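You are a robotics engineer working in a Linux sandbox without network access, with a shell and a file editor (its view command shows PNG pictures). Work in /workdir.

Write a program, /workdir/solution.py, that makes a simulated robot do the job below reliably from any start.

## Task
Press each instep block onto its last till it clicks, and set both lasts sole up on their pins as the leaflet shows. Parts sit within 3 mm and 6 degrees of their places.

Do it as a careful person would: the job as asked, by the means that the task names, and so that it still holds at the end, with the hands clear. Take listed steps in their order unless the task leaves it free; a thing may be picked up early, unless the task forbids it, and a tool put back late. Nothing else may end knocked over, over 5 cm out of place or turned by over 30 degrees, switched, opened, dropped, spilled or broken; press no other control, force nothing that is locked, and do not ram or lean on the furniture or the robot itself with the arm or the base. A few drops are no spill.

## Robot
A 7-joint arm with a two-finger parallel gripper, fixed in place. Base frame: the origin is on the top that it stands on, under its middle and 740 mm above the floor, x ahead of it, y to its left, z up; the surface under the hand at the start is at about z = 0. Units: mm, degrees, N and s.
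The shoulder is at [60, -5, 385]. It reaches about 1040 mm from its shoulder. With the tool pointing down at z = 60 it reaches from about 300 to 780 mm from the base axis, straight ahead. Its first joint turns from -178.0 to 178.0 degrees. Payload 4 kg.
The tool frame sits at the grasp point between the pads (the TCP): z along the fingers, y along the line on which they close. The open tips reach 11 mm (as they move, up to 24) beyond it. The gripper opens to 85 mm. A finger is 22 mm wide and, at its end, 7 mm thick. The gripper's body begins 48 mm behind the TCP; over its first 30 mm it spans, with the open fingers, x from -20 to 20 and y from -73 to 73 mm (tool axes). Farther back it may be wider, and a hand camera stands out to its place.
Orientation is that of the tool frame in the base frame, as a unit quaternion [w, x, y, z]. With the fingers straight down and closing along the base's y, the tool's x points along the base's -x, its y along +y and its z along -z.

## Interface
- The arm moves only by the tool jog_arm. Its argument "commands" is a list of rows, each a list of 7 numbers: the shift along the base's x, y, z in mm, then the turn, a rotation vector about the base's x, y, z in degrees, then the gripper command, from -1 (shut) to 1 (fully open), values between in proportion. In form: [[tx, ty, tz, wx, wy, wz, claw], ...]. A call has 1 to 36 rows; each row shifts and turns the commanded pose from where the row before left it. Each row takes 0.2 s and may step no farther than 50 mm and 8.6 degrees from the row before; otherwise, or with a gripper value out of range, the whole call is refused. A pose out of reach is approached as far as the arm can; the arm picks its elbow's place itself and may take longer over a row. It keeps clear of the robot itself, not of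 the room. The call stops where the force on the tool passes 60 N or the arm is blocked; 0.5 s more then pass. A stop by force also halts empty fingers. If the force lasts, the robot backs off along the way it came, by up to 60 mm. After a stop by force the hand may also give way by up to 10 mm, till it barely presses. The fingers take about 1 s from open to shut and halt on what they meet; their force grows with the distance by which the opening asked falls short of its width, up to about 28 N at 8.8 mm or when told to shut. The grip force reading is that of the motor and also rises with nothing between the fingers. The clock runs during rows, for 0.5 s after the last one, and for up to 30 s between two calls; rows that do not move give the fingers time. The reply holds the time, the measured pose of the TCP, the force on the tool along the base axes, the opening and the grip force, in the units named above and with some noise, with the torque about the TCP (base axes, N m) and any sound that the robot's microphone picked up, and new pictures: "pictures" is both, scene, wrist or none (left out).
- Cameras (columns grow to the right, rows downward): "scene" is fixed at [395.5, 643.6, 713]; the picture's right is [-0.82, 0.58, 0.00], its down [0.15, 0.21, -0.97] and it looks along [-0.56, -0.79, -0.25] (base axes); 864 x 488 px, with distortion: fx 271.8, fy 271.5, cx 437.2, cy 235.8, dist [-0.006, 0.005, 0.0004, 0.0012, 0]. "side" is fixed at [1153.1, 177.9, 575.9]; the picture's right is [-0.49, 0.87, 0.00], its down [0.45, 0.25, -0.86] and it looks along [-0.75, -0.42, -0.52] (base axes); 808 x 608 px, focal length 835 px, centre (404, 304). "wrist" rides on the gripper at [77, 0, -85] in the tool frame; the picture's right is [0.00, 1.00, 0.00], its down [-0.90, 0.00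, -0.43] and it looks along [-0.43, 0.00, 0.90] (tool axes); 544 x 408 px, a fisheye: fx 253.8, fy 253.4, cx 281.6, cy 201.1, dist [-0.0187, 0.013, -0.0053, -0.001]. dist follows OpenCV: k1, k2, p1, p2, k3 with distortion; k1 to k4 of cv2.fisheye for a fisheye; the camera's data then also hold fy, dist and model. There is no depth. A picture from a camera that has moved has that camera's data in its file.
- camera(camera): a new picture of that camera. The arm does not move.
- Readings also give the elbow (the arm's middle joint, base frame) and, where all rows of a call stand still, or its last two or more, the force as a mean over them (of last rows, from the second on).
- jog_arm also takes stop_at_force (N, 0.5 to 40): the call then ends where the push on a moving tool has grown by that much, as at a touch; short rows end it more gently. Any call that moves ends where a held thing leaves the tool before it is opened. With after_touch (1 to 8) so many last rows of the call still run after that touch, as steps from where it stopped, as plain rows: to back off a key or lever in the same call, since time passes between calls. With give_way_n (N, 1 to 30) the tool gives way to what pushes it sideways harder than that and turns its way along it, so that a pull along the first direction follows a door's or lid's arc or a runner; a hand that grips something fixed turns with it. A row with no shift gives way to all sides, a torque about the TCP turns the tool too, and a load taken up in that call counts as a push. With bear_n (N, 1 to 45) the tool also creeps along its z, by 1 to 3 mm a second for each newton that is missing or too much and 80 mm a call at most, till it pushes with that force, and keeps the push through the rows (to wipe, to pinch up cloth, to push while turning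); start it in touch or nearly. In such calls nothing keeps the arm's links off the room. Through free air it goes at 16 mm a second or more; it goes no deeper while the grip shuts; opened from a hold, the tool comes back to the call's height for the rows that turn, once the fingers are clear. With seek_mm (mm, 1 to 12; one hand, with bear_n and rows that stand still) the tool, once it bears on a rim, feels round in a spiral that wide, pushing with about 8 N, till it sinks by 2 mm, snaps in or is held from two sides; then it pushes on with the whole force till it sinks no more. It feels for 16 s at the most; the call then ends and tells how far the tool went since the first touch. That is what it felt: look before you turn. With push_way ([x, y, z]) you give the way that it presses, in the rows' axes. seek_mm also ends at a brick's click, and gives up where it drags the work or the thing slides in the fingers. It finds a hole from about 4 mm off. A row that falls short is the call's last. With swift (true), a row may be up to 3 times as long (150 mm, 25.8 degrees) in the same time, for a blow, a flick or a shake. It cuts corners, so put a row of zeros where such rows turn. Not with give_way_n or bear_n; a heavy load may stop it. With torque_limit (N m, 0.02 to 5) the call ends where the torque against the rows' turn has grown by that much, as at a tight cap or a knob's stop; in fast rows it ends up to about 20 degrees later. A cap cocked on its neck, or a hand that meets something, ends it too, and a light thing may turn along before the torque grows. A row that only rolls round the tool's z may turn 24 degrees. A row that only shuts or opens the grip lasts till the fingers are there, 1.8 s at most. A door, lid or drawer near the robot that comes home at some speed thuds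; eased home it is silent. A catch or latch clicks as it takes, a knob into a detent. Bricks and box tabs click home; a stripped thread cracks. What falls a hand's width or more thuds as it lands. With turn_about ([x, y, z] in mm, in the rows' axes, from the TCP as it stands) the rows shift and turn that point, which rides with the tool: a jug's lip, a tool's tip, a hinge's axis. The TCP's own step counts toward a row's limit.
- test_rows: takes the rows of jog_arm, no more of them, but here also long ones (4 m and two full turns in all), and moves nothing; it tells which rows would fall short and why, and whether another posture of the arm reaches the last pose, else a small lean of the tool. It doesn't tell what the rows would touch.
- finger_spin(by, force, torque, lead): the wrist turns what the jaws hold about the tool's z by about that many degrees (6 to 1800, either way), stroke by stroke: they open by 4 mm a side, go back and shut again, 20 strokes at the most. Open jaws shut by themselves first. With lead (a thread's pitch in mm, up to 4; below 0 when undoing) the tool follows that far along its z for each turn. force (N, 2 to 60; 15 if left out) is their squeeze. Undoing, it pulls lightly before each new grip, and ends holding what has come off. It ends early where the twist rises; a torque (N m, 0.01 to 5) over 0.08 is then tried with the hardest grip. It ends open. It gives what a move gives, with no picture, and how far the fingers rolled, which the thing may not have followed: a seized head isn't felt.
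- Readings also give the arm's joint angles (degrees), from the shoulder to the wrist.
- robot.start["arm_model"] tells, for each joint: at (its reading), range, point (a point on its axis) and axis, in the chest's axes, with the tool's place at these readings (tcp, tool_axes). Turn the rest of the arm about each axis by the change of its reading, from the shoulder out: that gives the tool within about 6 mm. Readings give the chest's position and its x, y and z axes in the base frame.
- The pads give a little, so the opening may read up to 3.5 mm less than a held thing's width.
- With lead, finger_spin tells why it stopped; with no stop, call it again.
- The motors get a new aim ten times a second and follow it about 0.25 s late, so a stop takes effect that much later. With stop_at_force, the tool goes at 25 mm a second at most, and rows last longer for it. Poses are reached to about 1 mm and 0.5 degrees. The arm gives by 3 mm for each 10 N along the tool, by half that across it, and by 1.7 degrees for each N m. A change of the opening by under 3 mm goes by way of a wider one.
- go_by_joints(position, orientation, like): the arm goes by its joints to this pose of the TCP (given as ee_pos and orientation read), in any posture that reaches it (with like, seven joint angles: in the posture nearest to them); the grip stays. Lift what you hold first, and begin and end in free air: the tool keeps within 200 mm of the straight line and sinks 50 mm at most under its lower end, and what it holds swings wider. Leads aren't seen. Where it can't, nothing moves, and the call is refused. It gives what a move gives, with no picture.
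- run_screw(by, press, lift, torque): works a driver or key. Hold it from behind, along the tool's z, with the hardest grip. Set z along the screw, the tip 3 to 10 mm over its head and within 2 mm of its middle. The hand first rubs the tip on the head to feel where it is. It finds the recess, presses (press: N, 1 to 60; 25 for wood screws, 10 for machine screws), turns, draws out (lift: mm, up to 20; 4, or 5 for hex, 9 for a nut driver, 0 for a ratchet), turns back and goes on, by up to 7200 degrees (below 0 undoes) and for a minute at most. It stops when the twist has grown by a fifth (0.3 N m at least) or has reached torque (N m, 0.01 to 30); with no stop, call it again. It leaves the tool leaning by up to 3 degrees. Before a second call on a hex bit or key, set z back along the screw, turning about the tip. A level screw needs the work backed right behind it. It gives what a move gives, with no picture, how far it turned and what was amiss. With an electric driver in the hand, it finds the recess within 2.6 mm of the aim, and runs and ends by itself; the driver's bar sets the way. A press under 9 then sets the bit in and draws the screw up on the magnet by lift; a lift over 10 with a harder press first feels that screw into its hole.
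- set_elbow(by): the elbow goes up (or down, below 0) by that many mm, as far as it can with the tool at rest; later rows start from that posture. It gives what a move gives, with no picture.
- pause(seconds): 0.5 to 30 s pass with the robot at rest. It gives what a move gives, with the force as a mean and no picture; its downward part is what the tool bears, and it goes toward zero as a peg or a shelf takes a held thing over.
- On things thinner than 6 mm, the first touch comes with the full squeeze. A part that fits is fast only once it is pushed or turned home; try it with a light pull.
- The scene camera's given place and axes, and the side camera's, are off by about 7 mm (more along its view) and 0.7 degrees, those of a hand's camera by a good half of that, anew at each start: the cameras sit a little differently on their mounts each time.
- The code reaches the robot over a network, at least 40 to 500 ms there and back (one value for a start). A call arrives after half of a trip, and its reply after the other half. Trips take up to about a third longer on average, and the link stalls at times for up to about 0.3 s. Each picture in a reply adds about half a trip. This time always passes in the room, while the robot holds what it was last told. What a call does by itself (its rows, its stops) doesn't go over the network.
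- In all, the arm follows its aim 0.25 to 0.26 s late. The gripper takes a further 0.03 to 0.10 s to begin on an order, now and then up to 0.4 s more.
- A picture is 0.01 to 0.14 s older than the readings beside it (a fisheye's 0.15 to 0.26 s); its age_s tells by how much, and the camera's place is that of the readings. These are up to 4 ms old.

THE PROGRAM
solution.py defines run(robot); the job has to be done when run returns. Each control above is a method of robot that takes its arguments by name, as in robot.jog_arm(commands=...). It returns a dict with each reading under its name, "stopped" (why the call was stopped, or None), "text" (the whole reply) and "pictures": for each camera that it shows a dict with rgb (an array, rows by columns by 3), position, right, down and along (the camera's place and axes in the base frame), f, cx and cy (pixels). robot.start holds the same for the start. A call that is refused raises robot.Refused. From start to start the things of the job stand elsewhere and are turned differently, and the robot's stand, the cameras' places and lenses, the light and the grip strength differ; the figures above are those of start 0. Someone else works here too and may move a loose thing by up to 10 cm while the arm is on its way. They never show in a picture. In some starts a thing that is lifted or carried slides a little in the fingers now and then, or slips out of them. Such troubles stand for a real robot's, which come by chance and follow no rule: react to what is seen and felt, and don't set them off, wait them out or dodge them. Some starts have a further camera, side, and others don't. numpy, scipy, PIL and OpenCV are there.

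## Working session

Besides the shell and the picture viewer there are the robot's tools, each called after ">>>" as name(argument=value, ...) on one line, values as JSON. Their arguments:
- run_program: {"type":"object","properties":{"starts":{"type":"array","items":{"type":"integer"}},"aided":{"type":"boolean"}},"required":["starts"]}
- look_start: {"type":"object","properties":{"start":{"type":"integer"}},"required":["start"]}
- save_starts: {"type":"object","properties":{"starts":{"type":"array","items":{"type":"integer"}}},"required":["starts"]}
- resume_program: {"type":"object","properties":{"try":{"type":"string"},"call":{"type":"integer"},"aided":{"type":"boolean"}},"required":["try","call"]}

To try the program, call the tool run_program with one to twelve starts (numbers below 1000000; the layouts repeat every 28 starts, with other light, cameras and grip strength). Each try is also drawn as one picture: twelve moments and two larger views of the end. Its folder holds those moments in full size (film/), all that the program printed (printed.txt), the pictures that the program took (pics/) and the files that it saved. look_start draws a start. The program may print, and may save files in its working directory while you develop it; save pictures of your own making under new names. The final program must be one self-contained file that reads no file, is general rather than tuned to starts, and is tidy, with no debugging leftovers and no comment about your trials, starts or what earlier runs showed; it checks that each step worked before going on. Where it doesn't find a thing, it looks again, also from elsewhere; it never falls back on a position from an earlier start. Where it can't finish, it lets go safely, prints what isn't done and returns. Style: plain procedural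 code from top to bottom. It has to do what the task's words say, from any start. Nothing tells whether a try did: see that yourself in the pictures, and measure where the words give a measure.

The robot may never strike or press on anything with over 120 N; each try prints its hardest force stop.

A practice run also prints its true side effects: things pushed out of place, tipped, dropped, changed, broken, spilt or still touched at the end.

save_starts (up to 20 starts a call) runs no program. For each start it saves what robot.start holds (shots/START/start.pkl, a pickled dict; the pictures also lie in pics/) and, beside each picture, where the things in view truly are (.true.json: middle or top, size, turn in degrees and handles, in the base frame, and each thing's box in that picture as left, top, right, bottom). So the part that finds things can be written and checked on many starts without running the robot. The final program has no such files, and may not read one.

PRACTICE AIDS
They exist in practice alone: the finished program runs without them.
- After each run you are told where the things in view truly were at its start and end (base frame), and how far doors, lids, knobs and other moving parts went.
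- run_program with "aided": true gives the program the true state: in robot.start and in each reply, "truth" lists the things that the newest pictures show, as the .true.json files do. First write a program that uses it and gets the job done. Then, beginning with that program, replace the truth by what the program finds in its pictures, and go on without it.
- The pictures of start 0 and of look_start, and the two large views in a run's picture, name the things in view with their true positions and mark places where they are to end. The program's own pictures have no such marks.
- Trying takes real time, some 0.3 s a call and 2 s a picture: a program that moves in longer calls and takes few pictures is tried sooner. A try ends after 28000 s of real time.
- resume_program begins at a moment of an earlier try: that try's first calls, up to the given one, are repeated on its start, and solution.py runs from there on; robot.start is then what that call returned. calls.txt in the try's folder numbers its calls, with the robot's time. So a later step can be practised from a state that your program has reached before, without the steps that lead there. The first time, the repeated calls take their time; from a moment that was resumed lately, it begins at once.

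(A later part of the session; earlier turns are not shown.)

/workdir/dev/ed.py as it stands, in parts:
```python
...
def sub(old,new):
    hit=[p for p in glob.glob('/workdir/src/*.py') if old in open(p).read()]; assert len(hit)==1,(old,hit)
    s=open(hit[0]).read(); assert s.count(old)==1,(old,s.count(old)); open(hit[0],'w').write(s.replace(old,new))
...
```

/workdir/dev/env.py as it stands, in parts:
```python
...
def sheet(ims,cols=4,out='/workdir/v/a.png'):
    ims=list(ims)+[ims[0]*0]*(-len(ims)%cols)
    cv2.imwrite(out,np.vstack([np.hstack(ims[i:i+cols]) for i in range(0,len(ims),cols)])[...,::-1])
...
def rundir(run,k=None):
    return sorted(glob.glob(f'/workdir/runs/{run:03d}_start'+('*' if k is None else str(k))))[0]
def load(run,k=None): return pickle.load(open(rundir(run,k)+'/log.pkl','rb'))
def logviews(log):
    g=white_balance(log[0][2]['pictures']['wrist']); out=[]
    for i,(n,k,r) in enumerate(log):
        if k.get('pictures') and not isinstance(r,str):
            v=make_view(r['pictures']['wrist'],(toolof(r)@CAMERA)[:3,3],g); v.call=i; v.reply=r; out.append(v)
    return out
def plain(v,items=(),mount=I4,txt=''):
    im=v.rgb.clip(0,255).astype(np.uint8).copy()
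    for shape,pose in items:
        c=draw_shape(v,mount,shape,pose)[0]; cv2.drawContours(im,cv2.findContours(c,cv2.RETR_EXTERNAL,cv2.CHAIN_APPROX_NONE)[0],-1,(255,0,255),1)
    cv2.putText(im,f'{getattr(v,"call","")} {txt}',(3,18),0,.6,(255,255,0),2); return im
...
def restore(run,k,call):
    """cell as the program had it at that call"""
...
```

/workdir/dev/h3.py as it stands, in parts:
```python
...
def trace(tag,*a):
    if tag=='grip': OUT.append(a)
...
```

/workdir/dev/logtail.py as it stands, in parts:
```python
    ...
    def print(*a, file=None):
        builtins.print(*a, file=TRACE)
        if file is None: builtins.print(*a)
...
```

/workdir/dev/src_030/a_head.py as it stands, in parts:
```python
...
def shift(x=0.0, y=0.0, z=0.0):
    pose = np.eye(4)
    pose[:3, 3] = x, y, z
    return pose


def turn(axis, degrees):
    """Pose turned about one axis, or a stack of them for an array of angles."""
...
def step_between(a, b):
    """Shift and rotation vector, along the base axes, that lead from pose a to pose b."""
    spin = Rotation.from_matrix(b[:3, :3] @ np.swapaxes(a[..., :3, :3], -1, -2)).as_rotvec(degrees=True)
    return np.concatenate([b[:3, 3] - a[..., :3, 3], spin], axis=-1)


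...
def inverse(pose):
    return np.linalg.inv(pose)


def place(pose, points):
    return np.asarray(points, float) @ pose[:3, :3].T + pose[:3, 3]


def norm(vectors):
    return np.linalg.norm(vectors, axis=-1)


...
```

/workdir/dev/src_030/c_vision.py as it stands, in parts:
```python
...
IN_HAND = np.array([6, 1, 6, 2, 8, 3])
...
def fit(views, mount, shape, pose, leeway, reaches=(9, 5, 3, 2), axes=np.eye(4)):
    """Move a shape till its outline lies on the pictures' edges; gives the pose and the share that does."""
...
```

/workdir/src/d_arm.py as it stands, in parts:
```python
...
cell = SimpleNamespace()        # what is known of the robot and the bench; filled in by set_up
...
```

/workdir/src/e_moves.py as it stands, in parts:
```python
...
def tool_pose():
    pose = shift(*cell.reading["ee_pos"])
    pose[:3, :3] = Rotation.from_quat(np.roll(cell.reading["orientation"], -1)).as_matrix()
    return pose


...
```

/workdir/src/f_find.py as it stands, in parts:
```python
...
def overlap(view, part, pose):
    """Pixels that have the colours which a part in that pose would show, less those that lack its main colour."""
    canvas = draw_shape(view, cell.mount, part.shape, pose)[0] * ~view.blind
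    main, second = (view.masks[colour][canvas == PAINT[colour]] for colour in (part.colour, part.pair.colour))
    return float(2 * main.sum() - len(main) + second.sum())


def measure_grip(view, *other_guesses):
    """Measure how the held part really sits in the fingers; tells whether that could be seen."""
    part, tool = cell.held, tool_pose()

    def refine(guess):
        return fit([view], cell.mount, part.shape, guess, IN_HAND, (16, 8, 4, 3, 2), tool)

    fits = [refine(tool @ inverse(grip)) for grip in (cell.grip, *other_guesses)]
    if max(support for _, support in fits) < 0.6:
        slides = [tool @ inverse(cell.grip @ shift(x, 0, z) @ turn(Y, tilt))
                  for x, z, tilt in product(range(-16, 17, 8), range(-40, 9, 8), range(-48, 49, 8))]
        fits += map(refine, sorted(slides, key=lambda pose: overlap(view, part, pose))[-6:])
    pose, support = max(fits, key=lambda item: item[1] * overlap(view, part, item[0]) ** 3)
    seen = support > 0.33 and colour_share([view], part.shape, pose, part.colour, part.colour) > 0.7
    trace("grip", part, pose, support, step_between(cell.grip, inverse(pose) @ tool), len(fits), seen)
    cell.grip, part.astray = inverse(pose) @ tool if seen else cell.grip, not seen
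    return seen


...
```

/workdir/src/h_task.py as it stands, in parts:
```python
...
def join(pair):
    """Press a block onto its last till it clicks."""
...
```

```bash
cd /workdir; cat src/h_task.py dev/logtail.py
```

```text
# ---------------------------------------------------------------- the job

BLOCK_GRIPS = [grip_at(-1, SEAT + 22.5, 0, roll) for roll in (0, 180)]
LIFT_GRIP = grip_at(-20, 27, -27)
PIN_GRIPS = [grip_at(-18, 13, lean) for lean in (-153, -162, -171)]
# While a last stands on its heel, the loosened fingers go this way over its toe and keep it from falling.
OVER_THE_TOE = [grip_at(25, 22, -27), grip_at(45, 18, -50), grip_at(52, 15, -90), grip_at(45, 13, -130)]


def seat_stroke(tool):
    """It begins a little back, from where the camera sees the last past the block."""
    return [shift(z=70) @ tool @ shift(x=-40), shift(z=40) @ tool, tool]


def seat(last, sideways):
    """Lower the held block into its notch, clear of the heel, and press; tells whether it clicked home."""
    over = last.pose @ shift(5, sideways) @ cell.grip
    home = last.pose @ shift(1.1, sideways) @ cell.grip
    glide([shift(z=40) @ over])
    if not jog([shift(z=15) @ over, shift(z=12) @ home], 5, stop_at_force=8):
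        settle_at(shift(z=12) @ home, 5, stop_at_force=8)
        feel_down(16, 12)
    trace("seat", heard("snap"), tool_pose()[Z, 3] - home[Z, 3], cell.reading["ft_force"])
    return heard("snap")


def press_on(last, block):
    """Bring the held block over its last and press it on, trying a little to either side if it does not click."""
    for sideways in (0, 0, 1.2, -1.2):
        plan = choose(map_room(last), [(0, [seat_stroke(last.pose @ cell.grip)], None)])
        if not plan:
            raise Trouble(f"the {last.name} cannot be reached")
        go_to(plan)
        view = look()
        if not grip_has_held(view):
            continue
        track(last, view)
        if seat(last, sideways):
            return
        glide([shift(z=45) @ tool_pose()], 8)
    raise Trouble(f"the {block.name} did not click")


def join(pair):
    """Press a block onto its last till it clicks."""
    last, block = pair.last, pair.block
    make_ready(last, lambda pose: [[seat_stroke(pose @ grip), pick_stroke(pose @ LIFT_GRIP)]
                                   for grip in BLOCK_GRIPS if is_upright(last, pose)])
    seats = [plan_stroke(map_room(last), seat_stroke(last.pose @ grip), NO_LOAD) for grip in BLOCK_GRIPS]
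    grips = [(plan[0], grip, 0) for plan, grip in zip(seats, BLOCK_GRIPS) if plan]
    make_ready(block, lambda pose: picks(pose, [grip for _, grip, _ in grips]) if pose[Z, Z] > 0.985 else [])
    if not is_near(last.pose, block.pose, 4, 3):
        pick_up(block, plan_pick(block, grips))
        press_on(last, block)
    cell.held, block.pose, block.astray = None, None, True
    pair.stage, last.shape = JOINED, pair.whole
    set_fingers(70)
    glide([shift(z=80) @ tool_pose()], 10)
    track(last, look())


def plan_pin(pair, grip, room):
    tool = on_pin(pair) @ grip
    toe = place(inverse(grip), pair.whole.points[pair.whole.points[:, X] > -25][::3])
    return choose(room, [(0, [[shift(z=50) @ tool, tool]], None)], toe)


def flip_stroke(standing, grip):
    return [standing @ pose for pose in (shift(x=40) @ LIFT_GRIP, LIFT_GRIP, *OVER_THE_TOE, shift(x=38) @ grip, grip,
                                         shift(x=35) @ grip)]


def turn_over(last, grips):
    """Stand the held last on its heel, swing the hand over its toe and take it again from the sole."""
    room = map_room()
    near = (tool_pose()[:3, 3] + cell.stand[:3, 3]) / 2
    places = placements(room, last.shape, resting(last.shape, (-1, 0, 0)), near, range(0, 360, 20))
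    plan = choose(room, [(cost + 15 * k, [flip_stroke(pose, grip)], (pose, grip))
                         for cost, pose in places for k, grip in enumerate(grips)], enough=20)
    if not plan:
        raise Trouble(f"no room to turn the {last.name} over")
    standing, grip = plan.tag
    go_to(plan)
    if not grip_has_held(look()):
        raise Trouble(f"the {last.name} slid in the fingers")
    lower_onto_bench(standing)
    set_fingers(74.5)
    *swing, home, lifted = flip_stroke(standing, grip)[2:]
    glide(swing, 12)
    settle_at(home, 10)
    close_on(last, grip)
    glide([lifted], 10)


def mount(pair):
    """Set a last sole up on its pin."""
    last = pair.last
    if last.astray:
        search(last)
    room = map_room(last)
    grips = [grip for grip in PIN_GRIPS if plan_pin(pair, grip, room)]
    if not grips:
        raise Trouble(f"the pin of the {last.name} cannot be reached")

    def grips_for(pose):
        return [LIFT_GRIP] if is_upright(last, pose) else grips if pose[Z, Z] < -0.8 else []

    make_ready(last, lambda pose: picks(pose, grips_for(pose)))
    pick_up(last, plan_pick(last, [(0, grip, 0) for grip in grips_for(last.pose)]))
    if last.pose[Z, Z] > 0:
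        turn_over(last, grips)
    for ahead, aside in ((0, 0), (0, 0), (0, 0), (2, 0), (-2, 0), (0, 2), (0, -2)):
        plan = plan_pin(pair, cell.grip, map_room())
        if not plan:
            raise Trouble(f"the {last.name} cannot be brought to its pin")
        go_to(plan)
        if not grip_has_held(look()):
            continue
        home = on_pin(pair) @ shift(ahead, aside) @ cell.grip
        settle_at(shift(z=33) @ home, 10)
        feel_down(36, 7)
        trace("pin", tool_pose()[Z, 3] - home[Z, 3], cell.reading["ft_force"], cell.reading["wrist_torque"])
        if tool_pose()[Z, 3] < home[Z, 3] + 7:
            break
        glide([shift(z=50) @ home], 8)
    else:
        raise Trouble(f"the {last.name} did not go onto its pin")
    cell.held, last.pose, pair.stage = None, on_pin(pair), MOUNTED
    set_fingers(75)
    glide([tool_pose() @ shift(z=-90)], 10)


def press_home(pair):
    """Press the heel down with shut fingers; the height at which it stops shows that it is on the pin."""
    heel, options = place(on_pin(pair), [HOLE[X], 0, 0]), []
    for yaw, lean in product(range(0, 360, 30), (0, -15, 15, -30, 30)):
        tool = shift(*heel) @ turn(Z, yaw) @ DOWN @ turn(Y, lean) @ shift(11 * np.sign(lean), 0, -24)
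        options.append((3 * abs(lean), [[shift(z=45) @ tool, shift(z=-4) @ tool]], tool))
    plan = choose(map_room(pair.last), options)
    if not plan:
        raise Trouble(f"the heel of the {pair.last.name} cannot be reached")
    tool = plan.tag
    go_to(plan)
    set_fingers(0)
    settle_at(shift(z=14) @ tool, 10, stop_at_force=8)
    feel_down(20, 8)
    height = tool_pose()[Z, 3] - tool[Z, 3]
    trace("press", height, cell.reading["ft_force"])
    glide([shift(z=45) @ tool], 10)
    set_fingers(85)
    if height < -4:
        pair.stage, pair.last.astray = JOINED, True
    if abs(height) > 2.5:
        raise Trouble(f"the {pair.last.name} is not down on its pin")
    pair.stage = PRESSED


def check(pair):
    """See that a mounted last has its block, and turn it on its pin if its toe does not point the right way."""
    last, outside = pair.last, bearing(cell.stand[:, X]) - 90 * pair.hand
    views = [look_at(on_pin(pair)[:3, 3], 230, outside)]
    for side in (0, 30, -30, 180):
        views.append(look_at(place(on_pin(pair), last.shape.middle), 220, outside + side, -55))
        skew = skew_on_pin(pair, views)
        if skew is not None:
            last.pose = on_pin(pair, skew, SAG)
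            if check_block(pair, views):
                break
    else:
        pair.stage, last.astray = JOINED, True
        raise Trouble(f"the {last.name} is not seen on its pin")
    if abs(skew) > 1.5:
        twist(pair, skew)
        raise Trouble(f"the {last.name} sat {abs(skew):.0f} degrees askew and has been turned")
    pair.stage = DONE


def twist(pair, skew):
    """Take a mounted last by its heel and turn it about its pin to its place."""
    strokes = [pick_stroke(on_pin(pair, skew, SAG) @ grip)[:2] + [on_pin(pair, 0, SAG) @ grip @ shift(z=z) for z in (0, -80)]
               for grip in (grip_at(-45, 15, 180 + lean, roll) for lean in (0, -25, 25) for roll in (0, 180))]
    plan = choose(map_room(pair.last), [(20 * (k > 1), [stroke], stroke) for k, stroke in enumerate(strokes)])
    if not plan:
        raise Trouble(f"the {pair.last.name} cannot be turned on its pin")
    _, before, after, lifted = plan.tag
    set_fingers(78)
    go_to(plan)
    pair.stage = MOUNTED
    settle_at(before, 10, stop_at_force=10)
    set_fingers(0)
    settle_at(after, 3, stop_at_force=15)
    set_fingers(78)
    glide([lifted], 10)
    pair.last.pose = on_pin(pair)


def set_up(robot):
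    model, chest = robot.start["arm_model"], np.array(robot.start["chest position"])
    low, high = np.array(model["range"]).T
    cell.robot, cell.reading, cell.claw = robot, robot.start, 1.0
    cell.shoulder = chest + [*model["point"][0][:2], 0]
    cell.links = norm(np.diff([*model["point"][1::2], model["tcp"]], axis=0))
    cell.middle, cell.swing = (low + high) / 2, (high - low) / 2
    cell.gains, cell.mount = white_balance(robot.start["pictures"]["wrist"]), np.eye(4)
    cell.wood = np.zeros(GRID.shape[:2], bool)
    cell.stand = cell.leaflet = cell.held = cell.grip = None
    cell.pairs = [make_pair("left", 1, "yellow"), make_pair("right", -1, "blue")]
    cell.parts = [part for pair in cell.pairs for part in (pair.last, pair.block)]


def attempt(step, *arguments):
    """Try a step; tells whether it worked, and says why if not."""
    trace("STEP", step.__name__, *(pair.colour for pair in arguments))
    try:
        step(*arguments)
    except Trouble as trouble:
        print(f"{step.__name__}: {trouble}")
        return False
    return True


def run(robot):
    set_up(robot)
    surveyed = any(attempt(survey) for _ in range(2))
    while surveyed:
        waiting = [pair for pair in cell.pairs if pair.stage < DONE and pair.failures < 20]
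        if not waiting:
            break
        pair = min(waiting, key=lambda pair: (pair.stage, pair.failures))
        if pair.stage < PRESSED:        # work on one pair may disturb the other, which is then checked again
            for other in cell.pairs:
                other.stage = min(other.stage, PRESSED)
        if not attempt([join, mount, press_home, check][pair.stage], pair):
            pair.failures += 1
            if not any(attempt(step) for step in (let_go, set_down_anyhow, let_go, set_down_anyhow)):
                break
    for pair in cell.pairs:
        if pair.stage < JOINED:
            print(f"Not done: the {pair.block.name} is not on the {pair.last.name}.")
        if pair.stage < DONE:
            print(f"Not done: the {pair.last.name} does not sit true on its pin.")




# ---- development only: record every call
def trace(tag, *a):
    if a and hasattr(a[0], "holds"):
        part, pose, support, *rest = a; err = ""
        for t in cell.reading.get("truth") or []:
            if t["name"] == part.name.replace("block", "instep block"):
                mid = [5.7, 1.1 * part.pair.hand, 52.6] if "block" in part.name else [0, 0, 34.3]
                err = "err %s yaw %.1f tilt %.1f/%s" % ((place(pose, mid) - t["centre"]).round(1), wrap(bearing(pose[:, X]) - t["yaw"] - 90), np.degrees(np.arccos(min(pose[Z, Z], 1))), t["tilt"])
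        a = (part.name, "%.2f" % support, middle_of(SimpleNamespace(pose=pose, shape=part.shape)).round(), err, *rest)
    print("  %3d" % getattr(cell, "calls", 0), tag, *(round(float(x), 2) if isinstance(x, (float, np.floating)) else x for x in a), file=TRACE)
TRACE = None
_run = run
def run(robot):
    import pickle, time, traceback, zlib
    np.set_printoptions(precision=2, suppress=True, linewidth=170)
    global TRACE, print
    import builtins
    TRACE = open("trace.txt", "w")
    def print(*a, file=None):
        builtins.print(*a, file=TRACE)
        if file is None: builtins.print(*a)
    log = [("start", {}, robot.start)]; states = {}
    class Proxy:
        start, Refused = robot.start, robot.Refused
        def __getattr__(self, name):
            def call(**k):
                try: r = getattr(robot, name)(**k)
                except robot.Refused as e:
                    log.append((name, k, str(e))); raise
                log.append((name, k, r)); cell.calls = len(log) - 1
                states[cell.calls] = dict(mount=cell.mount, stand=cell.stand, leaflet=cell.leaflet, grip=cell.grip, claw=cell.claw, held=cell.held and cell.held.name,
                    parts=[(p.pose, p.astray) for p in cell.parts], stages=[p.stage for p in cell.pairs])
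                if r["stopped"] or "heard" in r["text"]: trace("--", name, r["stopped"], [l for l in r["text"].splitlines() if l.startswith("heard")], r["finger_gap"])
                return r
            return call
    t = time.process_time()
    try: _run(Proxy())
    except Exception: print(traceback.format_exc())
    finally:
        pickle.dump(log, open("log.pkl", "wb")); pickle.dump((states, cell.wood), open("states.pkl", "wb"))
        print("calls", len(log) - 1, "pics", sum(1 for _, k, _ in log if k.get("pictures")), "cpu %.0f" % (time.process_time() - t), "sim", cell.reading["time_s"])
        TRACE.close()
```

```bash
cd /workdir; cat dev/h3.py; cat dev/env.py; cat dev/fake.py; cat dev/ed.py; cat dev/fk.sh dev/tr.sh dev/res.sh dev/restail.py
```

```text
exec(open('/workdir/dev/env.py').read())
TRACE=open('/dev/null','w'); OUT=[]
def trace(tag,*a):
    if tag=='grip': OUT.append(a)
for a in sys.argv[1:]:
    run_,k=map(int,a.split(':')); log=load(run_,k); V={v.call:v for v in logviews(log)}
    calls=sorted({int(l.split()[0]) for l in open(rundir(run_,k)+'/trace.txt') if ' grip ' in l})
    n=0;S=[]
    for c in calls:
        restore(run_,k,c); part=cell.held; seen=measure_grip(V[c]); _,pose,sup,step,nf,_=OUT[-1]
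        t=[t for t in cell.reading['truth'] if t['name']==part.name.replace('block','instep block')]
        mid=[5.7,1.1*part.pair.hand,52.6] if 'block' in part.name else [0,0,34.3]; e=norm(place(pose,mid)-t[0]['centre']) if t else -1
        if e>3 or not seen or sup<0.45: print(a,c,part.name,'%.2f err %.1f'%(sup,e),seen,step.round(),flush=True)
    print(a,len(calls),'done')
import pickle,json,glob,time,sys
for f in sorted(glob.glob('/workdir/src/[a-z]_*.py')): exec(compile(open(f).read(),f,'exec'))
np.set_printoptions(precision=2,suppress=True,linewidth=170)
def overlay(view,mount,items,size=400,reach=3,zoom=True):
    O=[o for shape,pose in items for o in outline(view,mount,shape,pose)]; A=np.concatenate([o[2] for o in O]) if O and zoom else np.array([[12,204.],[532,204]])
    c=(A.min(0)+A.max(0))/2; h=(A.max(0)-A.min(0)).max()/2+12; k=size/2/h
    M=np.array([[k,0,size/2-k*c[0]],[0,k,size/2-k*c[1]]]); im=cv2.warpAffine(view.rgb,M,(size,size),flags=cv2.INTER_CUBIC).clip(0,255).astype(np.uint8)
    for col,bl,at,n in O:
        off,ok=find_edges(view,col,at,n,reach)
        for a,nn,o,g in zip(at,n,off,ok):
            p=np.round((a*k+M[:,2])*8).astype(int); cv2.circle(im,tuple(p),8,(255,255,255) if g else (255,0,255),-1,cv2.LINE_AA,3)
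            if g: cv2.line(im,tuple(p),tuple(np.round(((a+nn*o)*k+M[:,2])*8).astype(int)),(255,0,0),1,cv2.LINE_AA,3)
    return im
def sheet(ims,cols=4,out='/workdir/v/a.png'):
    ims=list(ims)+[ims[0]*0]*(-len(ims)%cols)
    cv2.imwrite(out,np.vstack([np.hstack(ims[i:i+cols]) for i in range(0,len(ims),cols)])[...,::-1])
def start(k): return pickle.load(open(f'/workdir/shots/{k%28}/start.pkl','rb'))
def truth(k): return {t['name']:t for f in glob.glob(f'/workdir/shots/{k%28}/pics/*.true.json') for t in json.load(open(f))['things']}
I4=np.eye(4)
def rundir(run,k=None):
    return sorted(glob.glob(f'/workdir/runs/{run:03d}_start'+('*' if k is None else str(k))))[0]
def load(run,k=None): return pickle.load(open(rundir(run,k)+'/log.pkl','rb'))
def logviews(log):
    g=white_balance(log[0][2]['pictures']['wrist']); out=[]
    for i,(n,k,r) in enumerate(log):
        if k.get('pictures') and not isinstance(r,str):
            v=make_view(r['pictures']['wrist'],(toolof(r)@CAMERA)[:3,3],g); v.call=i; v.reply=r; out.append(v)
    return out
def plain(v,items=(),mount=I4,txt=''):
    im=v.rgb.clip(0,255).astype(np.uint8).copy()
    for shape,pose in items:
        c=draw_shape(v,mount,shape,pose)[0]; cv2.drawContours(im,cv2.findContours(c,cv2.RETR_EXTERNAL,cv2.CHAIN_APPROX_NONE)[0],-1,(255,0,255),1)
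    cv2.putText(im,f'{getattr(v,"call","")} {txt}',(3,18),0,.6,(255,255,0),2); return im
class Replay:
    class Refused(Exception): pass
    def __init__(s,log,upto=None): s.log=log; s.start=log[0][2]; s.i=0; s.upto=upto or len(log)-1
    def __getattr__(s,name):
        def call(**k):
            s.i+=1
            if s.i>s.upto: raise KeyboardInterrupt('end of log')
            n,kk,r=s.log[s.i]; cell.calls=s.i
            if n!=name or bool(kk.get('pictures'))!=bool(k.get('pictures')): raise KeyboardInterrupt(f'diverged at {s.i}')
            if isinstance(r,str): raise s.Refused(r)
            return r
        return call
def surveylog(k): return load(17 if k<2 else 18 if k<14 else 19 if k<26 else 20,k)
def toolof(r):
    T=shift(*r['ee_pos']); T[:3,:3]=Rotation.from_quat(np.roll(r['orientation'],-1)).as_matrix(); return T
_t=open('/workdir/dev/logtail.py').read(); exec(_t[:_t.index('_run = run')])
def restore(run,k,call):
    """cell as the program had it at that call"""
    log=load(run,k); set_up(SimpleNamespace(start=log[0][2])); S,cell.wood=pickle.load(open(rundir(run,k)+'/states.pkl','rb')); s=S[call]
    cell.reading=log[call][2]; cell.calls=call
    for key in ('mount','stand','leaflet','grip','claw'): setattr(cell,key,s[key])
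    for p,(pose,astray) in zip(cell.parts,s['parts']):
        p.pose,p.astray=pose,astray
        if p.name==s['held']: cell.held=p
    for p,st in zip(cell.pairs,s['stages']): p.stage=st; p.last.shape=p.whole if st>=JOINED else p.bare
    return log
exec(open('/workdir/dev/env.py').read())
class Fake:
    class Refused(Exception): pass
    def __init__(s,r): s.q=np.array(r['joint angles'],float); s.n=0; s.gj=0; s.top=0; s.off=0; s.carry=0; s.minm=99; s.r=s.reply()
    def reply(s,claw=1):
        T=joint_frames(s.q)[7]; s.minm=min(s.minm,(cell.swing-abs(s.q-cell.middle)).min())
        return {'ee_pos':T[:3,3],'orientation':np.roll(Rotation.from_matrix(T[:3,:3]).as_quat(),1),'joint angles':s.q,'finger_gap':55,'stopped':None,'text':'heard: snap','ft_force':0,'wrist_torque':0}
    def jog_arm(s,commands,**k):
        T=joint_frames(s.q)[7]; P=[]; s.n+=1
        for row in commands:
            assert norm(row[:3])<=50 and norm(row[3:6])<=8.6
            T=shift(*T[:3,3])@nudge(row[:6])@shift(*-T[:3,3])@T; P.append(T)
        if cell.held: p=np.array(P)[:,:3,3]; s.carry+=norm(np.diff(p,axis=0)).sum(); s.off+=(norm(np.diff(p,axis=0))*~read_map(bench_map()[0],p[1:])).sum()
        s.q=follow(s.q[None],P)[-1,0]; return s.reply()
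    def go_by_joints(s,position,orientation,like):
        if cell.held:
            p=joint_frames(joint_line([s.q,np.array(like)],3))[:,7,:3,3]; s.top=max(s.top,p[:,2].max()); s.carry+=norm(np.diff(p,axis=0)).sum()
            s.off+=(norm(np.diff(p,axis=0))*~read_map(bench_map()[0],p[1:])).sum()
        s.q=np.array(like); s.n+=1; s.gj+=1; return s.reply()
LOG=[]
def trace(tag,*a):
    if tag=='level': LOG.append('L%d/%d'%a)
    if tag=='BY JOINTS': LOG.append('JOINTS')
def look(): return None
def track(part,view): pass
def measure_grip(view,*a): return True
def check_block(p,v): return True
def search(part):
    LOG.append('search'); part.astray=False
    if -0.85<part.pose[Z,Z]<-0.7: part.pose=shift(*middle_of(part)[:2])@turn(Z,bearing(part.pose[:,X]))@resting(part.shape,part.rests[1])
    if 0.5<part.pose[Z,Z]<0.99: part.pose=shift(*middle_of(part)[:2])@turn(Z,bearing(part.pose[:,X]))@resting(part.shape,part.rests[0])
def check(pair): look_at(on_pin(pair)[:3,3],230); pair.stage=DONE
def feel_down(depth,force):
    jog([shift(z=-{(18,4):6,(16,12):12,(36,7):33,(20,8):14}[depth,force])@tool_pose()]); return True
_re=rearrange
def rearrange(part,n): LOG.append('move '+part.name[:-4]+'r%d'%norm(middle_of(part)[:2]-[60,0])); _re(part,n)
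_co=close_on
def close_on(part,grip):
    if grip[Z,Z]>0.5: LOG.append('%d'%np.degrees(np.arctan2(grip[X,Z],-grip[Z,Z])))
    _co(part,grip)
def survey(): pass
def setup(k):
    vars(cell).update(pickle.load(open(f'/workdir/dev/cell{k}.pkl','rb'))); cell.robot=F=Fake(cell.reading); cell.reading=F.r; LOG.clear()
    old=cell.parts; cell.pairs=[make_pair("left", 1, "yellow"), make_pair("right", -1, "blue")]; cell.parts=[part for pair in cell.pairs for part in (pair.last, pair.block)]
    for a,b in zip(cell.parts,old): a.pose,a.astray=b.pose,False
    return F
set_up=lambda r:None
if __name__=='__main__':
  for k in map(int,sys.argv[1:]):
    F=setup(k); t=time.time(); run(F)
    print(k,' '.join(LOG),'calls',F.n,'gj',F.gj,'top %d carry %d off %d margin %d  %.0fs'%(F.top,F.carry,F.off,F.minm,time.time()-t),flush=True)
import glob
def sub(old,new):
    hit=[p for p in glob.glob('/workdir/src/*.py') if old in open(p).read()]; assert len(hit)==1,(old,hit)
    s=open(hit[0]).read(); assert s.count(old)==1,(old,s.count(old)); open(hit[0],'w').write(s.replace(old,new))
def cut(a,b,new):
    hit=[p for p in glob.glob('/workdir/src/*.py') if a in open(p).read()]; assert len(hit)==1,(a,hit)
    s=open(hit[0]).read(); i=s.index(a); j=s.index(b,i+1) if b else len(s); open(hit[0],'w').write(s[:i]+new+s[j:])
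#!/bin/bash
# fk.sh script starts...   (two processes)
s=$1; shift; a=(); b=(); i=0; for k in "$@"; do if (( i++ % 2 )); then b+=($k); else a+=($k); fi; done
export OMP_NUM_THREADS=1; python $s ${a[@]} > /tmp/a.txt 2>&1 & python $s ${b[@]} > /tmp/b.txt 2>&1; wait; cat /tmp/a.txt /tmp/b.txt
#!/bin/sh
# last run's trace, short
cd /workdir; d=${1:-$(ls -d runs/*/ | tail -1)}; grep -v "cand" $d/trace.txt | sed 's/stopped in row \([0-9]*\): the force.*tool got/force@\1/; s/; the commanded pose is now the measured one//' | cut -c1-${2:-165}
#!/bin/sh
# res.sh RUN START CALL [extra.py]: build a solution that takes up the state of that try at that call
cd /workdir; sh dev/mk.sh >/dev/null
cat >> solution.py <<F
RUN, START, CALL = $1, $2, $3
F
cat dev/restail.py $4 >> solution.py; python -m py_compile solution.py
import pickle, glob
_set_up = set_up
def set_up(robot):
    log = pickle.load(open(glob.glob(f"/workdir/runs/{RUN:03d}_start{START}")[0] + "/log.pkl", "rb"))
    _set_up(SimpleNamespace(start=log[0][2])); cell.robot, cell.reading = robot, robot.start
    old = pickle.load(open(f"/workdir/dev/cell{START}.pkl", "rb"))
    for key in ("stand", "leaflet", "mount", "wood"): setattr(cell, key, old[key])
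    seen = {}
    for n, k, r in log[:CALL + 1]:
        if not isinstance(r, str): seen.update({t["name"]: t for t in r.get("truth") or []})
    for pair in cell.pairs:
        a, b = (seen[p.name.replace("block", "instep block")] for p in (pair.last, pair.block))
        for p, t in ((pair.last, a), (pair.block, b)):
            p.pose = shift(*t["centre"][:2]) @ turn(Z, t["yaw"] + 90) @ resting(p.shape, p.rests[0]); p.astray = t["tilt"] > 3
        if norm(np.subtract(a["centre"], b["centre"])) < 23: pair.stage, pair.last.shape, pair.block.pose, pair.block.astray = JOINED, pair.whole, None, True
        if a["centre"][2] > 80: pair.stage = MOUNTED; pair.last.pose = on_pin(pair); pair.last.astray = False
def survey(): pass
```

```bash
cd /workdir; ls runs | tail -20; ls runs/030* | head -40
```

```text
025_start2
025_start3
025_start4
025_start5
025_start6
026_start0
027_start0
028_start0
029_start1
029_start2
029_start3
029_start4
030_start10
030_start11
030_start12
030_start13
030_start14
030_start7
030_start8
030_start9
runs/030_start10:
calls.txt
film
film.png
log.pkl
pics
printed.txt
solution.py
states.pkl
trace.txt

runs/030_start11:
calls.txt
film
film.png
log.pkl
pics
printed.txt
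solution.py
states.pkl
trace.txt

runs/030_start12:
calls.txt
film
film.png
log.pkl
pics
printed.txt
solution.py
states.pkl
trace.txt

runs/030_start13:
calls.txt
film
film.png
log.pkl
pics
printed.txt
```

```bash
cd /workdir; sh dev/tr.sh runs/030_start7 | sed -n 1,200p | awk '$1>=105 && $1<=140'; cat > dev/h4.py <<'E'
exec(open('/workdir/dev/env.py').read())
TRACE=sys.stdout
ims=[]
for a in sys.argv[1:]:
    run_,k,c=map(int,a.split(':')); log=restore(run_,k,c); v={v.call:v for v in logviews(log)}[c]
    part=cell.held; tool=tool_pose(); prior=tool@inverse(cell.grip)
    measure_grip(v); ims+= [plain(v,[(part.shape,prior)],cell.mount,'prior'),plain(v,[(part.shape,tool@inverse(cell.grip))],cell.mount,'fit')]
sheet(ims,2)
E
python dev/h4.py 30:7:119
```

```text
  105 -- jog_arm force@5 [] 58.1
  105 touch -0.25
  113 track blue block 0.90 [ 819. -247.   16.] err [ 1.  -0.4 -0.2] yaw -0.2 tilt 0.0/0
  116 gap 47.9
  117 level 14 59.12
  119 grip blue block 0.64 [ 697. -205.   52.] err [1.  0.7 0.9] yaw 1.7 tilt 3.1/0 [ 1.79 -1.35 -0.27 -1.18  2.68 -0.58] 7 True
  122 -- jog_arm force@5 [] 47.9
  122 touch 1.26
  127 track blue block 0.96 [ 695. -205.   16.] err [-0.4 -0.7 -0.2] yaw -0.1 tilt 0.0/0
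  132 gap 48.2
  133 level 39 129.3
  134 -- jog_arm stopped in row 23: the held thing left the tool [] 0.2
  134 STEP let_go
  135 STEP join yellow
  119 grip blue block 0.69 [ 696. -206.   29.] err [ -0.3  -0.2 -21.7] yaw -1.6 tilt 42.4/0 [-16.37  -1.9    3.73   0.33 -42.61   2.04] 7 True
```

View /workdir/v/a.png

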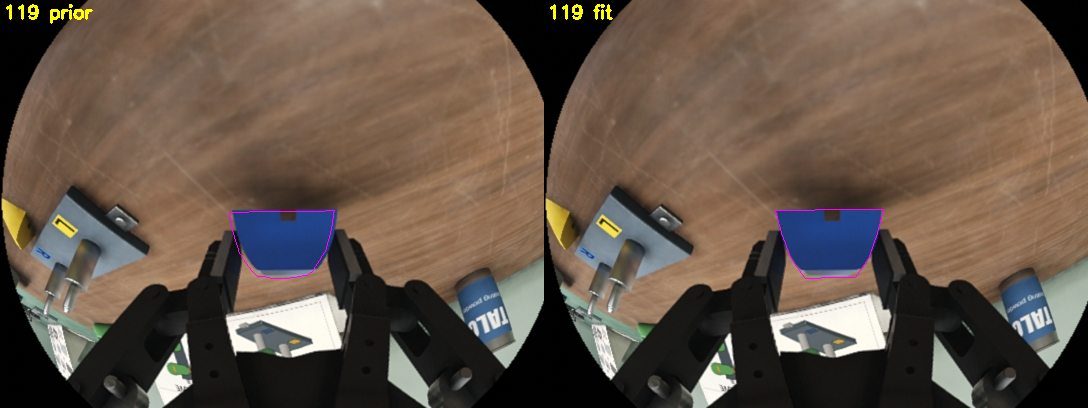

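```bash
cd /workdir; cat > dev/h5.py <<'E'
exec(open('/workdir/dev/env.py').read())
TRACE=open('/dev/null','w')
for a in sys.argv[1:]:
    run_,k=map(int,a.split(':')); log=load(run_,k); V={v.call:v for v in logviews(log)}
    calls=sorted({int(l.split()[0]) for l in open(rundir(run_,k)+'/trace.txt') if ' grip ' in l})
    for c in calls:
        restore(run_,k,c); part=cell.held; view=V[c]; tool=tool_pose()
        refine=lambda guess: fit([view], cell.mount, part.shape, guess, IN_HAND, (16, 8, 4, 3, 2), tool)
        fits=[refine(tool@inverse(cell.grip))]
        if fits[0][1]>=0.6: continue
        slides = [tool @ inverse(cell.grip @ shift(x, 0, z) @ turn(Y, tilt)) for x, z, tilt in product(range(-16, 17, 8), range(-40, 9, 8), range(-48, 49, 8))]
        fits += map(refine, sorted(slides, key=lambda pose: overlap(view, part, pose))[-6:])
        t=[t for t in cell.reading['truth'] if t['name']==part.name.replace('block','instep block')]
        mid=[5.7,1.1*part.pair.hand,52.6] if 'block' in part.name else [0,0,34.3]
        o0=overlap(view,part,fits[0][0]); s0=max(fits[0][1],.01)*o0**3
        print(a,c,part.name,' | '.join('%.2f %.2f e%.0f d%.0f/%.0f'%(s,s*overlap(view,part,p)**3/s0,norm(place(p,mid)-t[0]['centre']) if t else -1,*[norm(x) for x in np.split(step_between(cell.grip,inverse(p)@tool),2)]) for p,s in fits),flush=True)
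E
bash dev/fk.sh dev/h5.py 30:7 30:8 30:9 30:10 30:11 30:12 30:13 30:14
```

```text
30:7 53 right last 0.26 1.00 e13 d23/11 | 0.12 0.41 e19 d30/21 | 0.83 22.02 e1 d39/4 | 0.29 1.45 e20 d39/38 | 0.28 0.65 e23 d38/52 | 0.27 0.17 e13 d26/44 | 0.75 17.90 e1 d39/4
30:7 119 blue block 0.13 1.00 e6 d5/5 | 0.69 11.10 e22 d17/43 | 0.62 8.81 e12 d11/3 | 0.00 0.00 e14 d11/24 | 0.13 1.00 e6 d5/5 | 0.51 8.84 e1 d2/1 | 0.46 7.57 e7 d6/13
30:7 350 left last 0.56 1.00 e2 d2/1 | 0.56 0.99 e2 d2/1 | 0.47 0.81 e7 d5/7 | 0.50 0.91 e2 d2/2 | 0.49 0.78 e2 d2/1 | 0.46 0.80 e7 d5/7 | 0.56 1.00 e2 d2/1
30:9 77 left last 0.49 1.00 e1 d1/0 | 0.50 1.07 e1 d1/1 | 0.51 1.03 e1 d1/0 | 0.49 1.05 e1 d1/1 | 0.49 1.01 e1 d1/0 | 0.50 1.07 e1 d1/1 | 0.49 1.00 e1 d1/0
30:9 105 right last 0.47 1.00 e1 d3/0 | 0.46 1.01 e1 d2/1 | 0.47 1.00 e1 d3/0 | 0.47 1.01 e1 d3/0 | 0.46 1.00 e2 d2/1 | 0.48 1.02 e1 d3/0 | 0.47 1.00 e1 d3/0
30:9 115 right last 0.13 1.00 e16 d5/36 | 0.78 29.37 e0 d17/42 | 0.79 29.51 e0 d17/42 | 0.79 29.52 e0 d17/42 | 0.78 29.36 e0 d17/42 | 0.80 29.80 e0 d17/42 | 0.77 28.80 e0 d17/42
30:9 192 right last 0.46 1.00 e2 d2/0 | 0.46 0.99 e1 d2/1 | 0.46 0.99 e2 d2/0 | 0.45 0.98 e2 d2/0 | 0.46 0.99 e2 d2/0 | 0.46 1.01 e2 d2/0 | 0.46 1.00 e2 d2/0
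30:11 160 right last 0.47 1.00 e1 d2/1 | 0.46 0.98 e1 d2/1 | 0.45 0.83 e10 d8/9 | 0.45 0.97 e1 d2/1 | 0.47 1.01 e1 d2/1 | 0.45 0.83 e10 d8/9 | 0.47 1.00 e1 d2/1
30:13 223 right last 0.44 1.00 e2 d2/3 | 0.15 0.27 e14 d12/18 | 0.44 1.00 e2 d2/3 | 0.38 0.76 e21 d23/26 | 0.10 0.21 e2 d4/6 | 0.18 0.33 e20 d22/19 | 0.27 0.53 e23 d28/22
30:8 54 right last 0.15 1.00 e10 d26/8 | 0.70 9.46 e1 d36/9 | 0.69 9.38 e1 d36/9 | 0.59 7.91 e1 d36/9 | 0.59 7.81 e0 d36/9 | 0.59 7.95 e1 d36/9 | 0.69 9.34 e1 d36/9
30:8 184 right last 0.47 1.00 e3 d3/1 | 0.44 1.04 e1 d2/1 | 0.43 1.00 e1 d2/1 | 0.47 1.01 e3 d3/1 | 0.44 1.03 e1 d1/1 | 0.42 0.99 e1 d2/1 | 0.47 1.00 e3 d3/1
30:8 196 right last 0.00 0.00 e33 d0/0 | 0.69 -68.77 e1 d17/39 | 0.35 -29.44 e15 d31/20 | 0.69 -68.73 e1 d17/39 | 0.69 -68.95 e1 d17/39 | 0.69 -68.80 e1 d17/39 | 0.70 -69.36 e1 d17/39
30:8 267 left last 0.43 1.00 e2 d2/1 | 0.50 1.26 e2 d1/1 | 0.49 1.22 e2 d1/1 | 0.43 0.99 e2 d2/1 | 0.48 1.22 e2 d1/1 | 0.47 1.18 e2 d1/1 | 0.43 1.00 e2 d2/1
30:8 268 left last 0.53 1.00 e55 d0/0 | 0.33 0.75 e48 d7/10 | 0.33 0.66 e51 d4/6 | 0.15 0.44 e26 d20/29 | 0.25 0.79 e39 d14/21 | 0.35 0.71 e51 d4/6 | 0.17 0.55 e39 d17/25
30:8 270 left last 0.55 1.00 e54 d1/0 | 0.23 0.96 e44 d16/20 | 0.34 0.93 e50 d10/12 | 0.21 0.67 e31 d16/27 | 0.37 0.84 e49 d6/9 | 0.29 1.21 e43 d17/22 | 0.33 0.91 e49 d10/12
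30:8 272 left last 0.53 1.00 e42 d10/7 | 0.50 0.74 e51 d4/7 | 0.38 0.80 e26 d23/28 | 0.56 1.04 e41 d11/8 | 0.53 1.01 e42 d10/7 | 0.55 1.01 e40 d12/9 | 0.47 1.12 e34 d16/17
30:8 274 left last 0.54 1.00 e38 d1/2 | 0.54 1.01 e39 d1/1 | 0.54 1.00 e38 d1/2 | 0.38 0.80 e24 d11/18 | 0.46 0.66 e37 d9/3 | 0.36 0.75 e24 d11/18 | 0.32 0.85 e21 d14/25
30:8 299 left last 0.58 1.00 e2 d1/1 | 0.19 0.24 e37 d22/41 | 0.46 0.65 e2 d1/3 | 0.44 0.61 e3 d1/4 | 0.29 0.37 e17 d8/24 | 0.32 0.42 e7 d3/9 | 0.58 1.00 e2 d1/1
30:8 315 left last 0.25 1.00 e8 d19/6 | 0.77 9.58 e1 d28/0 | 0.76 9.53 e1 d28/0 | 0.75 9.42 e1 d28/0 | 0.76 9.44 e1 d28/0 | 0.76 9.54 e1 d28/0 | 0.76 9.51 e1 d28/0
30:8 370 left last 0.52 1.00 e1 d6/2 | 0.55 1.10 e2 d5/2 | 0.52 1.00 e1 d6/2 | 0.55 1.12 e2 d5/2 | 0.52 0.99 e1 d6/2 | 0.53 1.00 e1 d6/2 | 0.57 1.13 e2 d5/2
30:8 423 left last 0.56 1.00 e2 d3/2 | 0.54 0.98 e2 d3/1 | 0.55 0.99 e2 d3/2 | 0.55 0.99 e2 d3/1 | 0.54 0.98 e2 d3/2 | 0.55 0.99 e2 d2/2 | 0.56 1.00 e2 d3/2
30:8 471 left last 0.51 1.00 e1 d2/1 | 0.54 1.07 e1 d2/1 | 0.54 1.05 e1 d2/1 | 0.55 1.08 e1 d2/1 | 0.55 1.09 e1 d2/1 | 0.55 1.09 e2 d2/1 | 0.51 1.00 e1 d2/1
30:8 485 left last 0.00 0.00 e29 d0/0 | 0.72 -36684.24 e1 d21/17 | 0.71 -36541.42 e1 d21/17 | 0.71 -36583.64 e1 d21/17 | 0.71 -36407.55 e1 d21/17 | 0.71 -36653.51 e1 d21/17 | 0.72 -36794.50 e1 d21/17
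30:10 170 left last 0.49 1.00 e2 d6/2 | 0.48 0.97 e2 d6/2 | 0.49 1.00 e2 d6/2 | 0.52 1.05 e2 d6/2 | 0.53 1.08 e2 d6/2 | 0.53 1.07 e2 d6/2 | 0.49 0.99 e2 d6/2
30:10 197 right last 0.50 1.00 e0 d2/1 | 0.49 0.99 e0 d2/1 | 0.49 0.98 e0 d2/1 | 0.49 0.99 e0 d2/1 | 0.49 0.96 e2 d2/2 | 0.50 0.98 e2 d2/2 | 0.50 1.00 e0 d2/1
30:10 277 left last 0.21 1.00 e31 d1/13 | 0.83 424.91 e1 d20/34 | 0.82 423.35 e1 d20/34 | 0.82 423.35 e1 d20/34 | 0.82 422.01 e1 d20/34 | 0.82 423.24 e1 d20/34 | 0.82 421.61 e1 d20/34
30:12 101 left last 0.51 1.00 e3 d2/3 | 0.53 1.03 e3 d2/3 | 0.50 0.98 e3 d2/3 | 0.51 0.99 e3 d2/3 | 0.50 0.98 e3 d2/3 | 0.50 0.96 e3 d2/3 | 0.51 1.00 e3 d2/3
30:12 112 left last 0.56 1.00 e1 d3/2 | 0.34 0.45 e19 d23/17 | 0.30 0.41 e6 d7/6 | 0.59 1.05 e1 d3/2 | 0.58 1.03 e1 d3/2 | 0.33 0.44 e19 d23/18 | 0.56 1.00 e1 d3/2
30:12 136 right last 0.46 1.00 e2 d2/1 | 0.46 1.01 e2 d2/1 | 0.39 0.74 e3 d4/3 | 0.47 1.03 e2 d2/1 | 0.47 1.03 e2 d2/1 | 0.48 1.04 e2 d2/1 | 0.46 1.00 e2 d2/1
30:12 148 right last 0.47 1.00 e1 d2/1 | 0.09 0.15 e4 d1/6 | 0.46 0.98 e1 d2/1 | 0.19 0.35 e3 d4/10 | 0.45 0.97 e1 d2/1 | 0.38 0.59 e20 d25/17 | 0.47 1.00 e1 d2/1
30:14 102 blue block 0.30 1.00 e33 d8/22 | 0.27 1.14 e26 d6/25 | 0.23 0.86 e23 d7/13 | 0.36 1.29 e35 d8/30 | 0.35 1.18 e36 d9/30 | 0.31 1.18 e33 d7/27 | 0.34 1.26 e34 d8/28
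30:14 241 yellow block 0.00 0.00 e63 d0/0 | 0.49 -143.74 e5 d44/37 | 0.43 -120.99 e7 d41/38 | 0.30 -76.61 e9 d32/54 | 0.35 -92.33 e11 d37/40 | 0.45 -130.95 e6 d42/37 | 0.43 -121.78 e7 d40/38
30:14 243 yellow block 0.00 0.00 e50 d0/0 | 0.07 52.38 e14 d55/31 | 0.33 213.36 e25 d39/18 | 0.19 146.17 e20 d49/46 | 0.69 517.72 e12 d31/18 | 0.85 645.50 e6 d41/11 | 0.85 646.50 e7 d39/13
30:14 247 yellow block 0.59 1.00 e16 d14/20 | 0.48 0.84 e21 d20/16 | 0.33 0.71 e9 d38/25 | 0.27 0.51 e23 d42/16 | 0.34 0.74 e9 d38/25 | 0.14 0.28 e9 d22/7 | 0.23 0.47 e13 d34/15
30:14 326 right last 0.59 1.00 e1 d5/2 | 0.55 0.87 e4 d4/3 | 0.58 0.97 e2 d4/2 | 0.59 1.00 e1 d5/2 | 0.59 0.96 e2 d6/2 | 0.59 0.99 e2 d4/2 | 0.61 1.00 e2 d4/2
30:14 354 right last 0.00 0.00 e58 d0/0 | 0.08 -5.51 e40 d26/30 | 0.06 -7.41 e34 d47/2 | 0.13 -16.29 e28 d46/12 | 0.06 -6.79 e35 d46/15 | 0.11 -9.39 e32 d36/33 | 0.10 -14.17 e29 d48/12
30:14 355 right last 0.00 0.00 e58 d0/0 | 0.08 -5.32 e40 d26/30 | 0.09 -11.71 e33 d47/2 | 0.14 -16.77 e29 d45/13 | 0.07 -9.51 e34 d50/10 | 0.08 -6.97 e32 d38/31 | 0.10 -14.94 e28 d50/11
30:14 490 blue block 0.59 1.00 e23 d18/8 | 0.52 1.02 e14 d43/25 | 0.61 1.12 e3 d34/2 | 0.58 1.05 e1 d36/2 | 0.62 1.14 e2 d35/1 | 0.77 1.51 e11 d33/12 | 0.51 0.99 e14 d42/24
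30:14 496 blue block 0.00 0.00 e23 d0/0 | 0.64 -927.41 e41 d36/5 | 0.43 -490.80 e37 d21/22 | 0.37 -413.14 e23 d19/5 | 0.58 -738.83 e29 d22/7 | 0.68 -1151.59 e49 d45/6 | 0.54 -862.43 e33 d28/6
```

```bash
cd /workdir; cat > /tmp/e.py <<'E'
exec(open('/workdir/dev/ed.py').read())
sub('''        return fit([view], cell.mount, part.shape, guess, IN_HAND, (16, 8, 4, 3, 2), tool)

''','''        return fit([view], cell.mount, part.shape, guess, IN_HAND, (16, 8, 4, 3, 2), tool)

    def merit(item):
        slide = step_between(cell.grip, inverse(item[0]) @ tool)
        return item[1] * overlap(view, part, item[0]) ** 3 / (1 + (slide @ slide) / 50 ** 2)

''')
sub('''max(fits, key=lambda item: item[1] * overlap(view, part, item[0]) ** 3)''','''max(fits, key=merit)''')
E
python /tmp/e.py; bash dev/fk.sh dev/h3.py 30:7 30:8 30:9 30:10 30:11 30:12 30:13 30:14
```

```text
30:7 11 done
30:9 10 done
30:11 8 done
30:13 223 right last 0.44 err 1.9 True [ 0.  1.  2. -1.  1. -3.]
30:13 8 done
30:8 184 right last 0.44 err 1.4 True [-0. -1.  1.  0.  1. -0.]
30:8 268 left last 0.53 err 54.5 True [-0. -0. -0. -0.  0. -0.]
30:8 270 left last 0.55 err 54.5 True [-1. -0.  0.  0.  0. -0.]
30:8 272 left last 0.56 err 41.1 True [10. -0. -4.  0.  8.  0.]
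30:8 274 left last 0.54 err 38.9 True [ 1.  0. -0.  0.  1.  0.]
30:8 28 done
30:10 15 done
30:12 101 left last 0.53 err 3.0 True [-1.  1. -1. -0.  3. -0.]
30:12 7 done
30:14 102 blue block 0.34 err 33.9 False [ -1.   0.  -8. -28.  -3.  -6.]
30:14 241 yellow block 0.49 err 5.0 False [ -3.   1.  43.  -4. -37.  -3.]
30:14 243 yellow block 0.85 err 7.4 True [  2.   1.  38.   0. -13.  -2.]
30:14 245 yellow block 0.71 err 9.0 True [ -7.  -0.  -2.  -0. -12.   1.]
30:14 247 yellow block 0.59 err 16.0 True [-14.   1.  -1.  -1. -20.  -0.]
30:14 354 right last 0.13 err 28.5 False [ 22.   2. -40.   1. -12.   2.]
30:14 355 right last 0.14 err 28.9 False [ 22.   1. -39.   1. -13.   3.]
30:14 490 blue block 0.77 err 11.0 True [-16.  -0.  29.  -1. -12.  -1.]
30:14 492 blue block 0.71 err 18.9 True [-12.  -1.  -8.  -1. -18.   2.]
30:14 494 blue block 0.74 err 22.9 True [-6.  1.  0. -0. -5. -2.]
30:14 496 blue block 0.54 err 33.2 False [-14.   6.  24.   0.  -5.  -3.]
30:14 21 done
```

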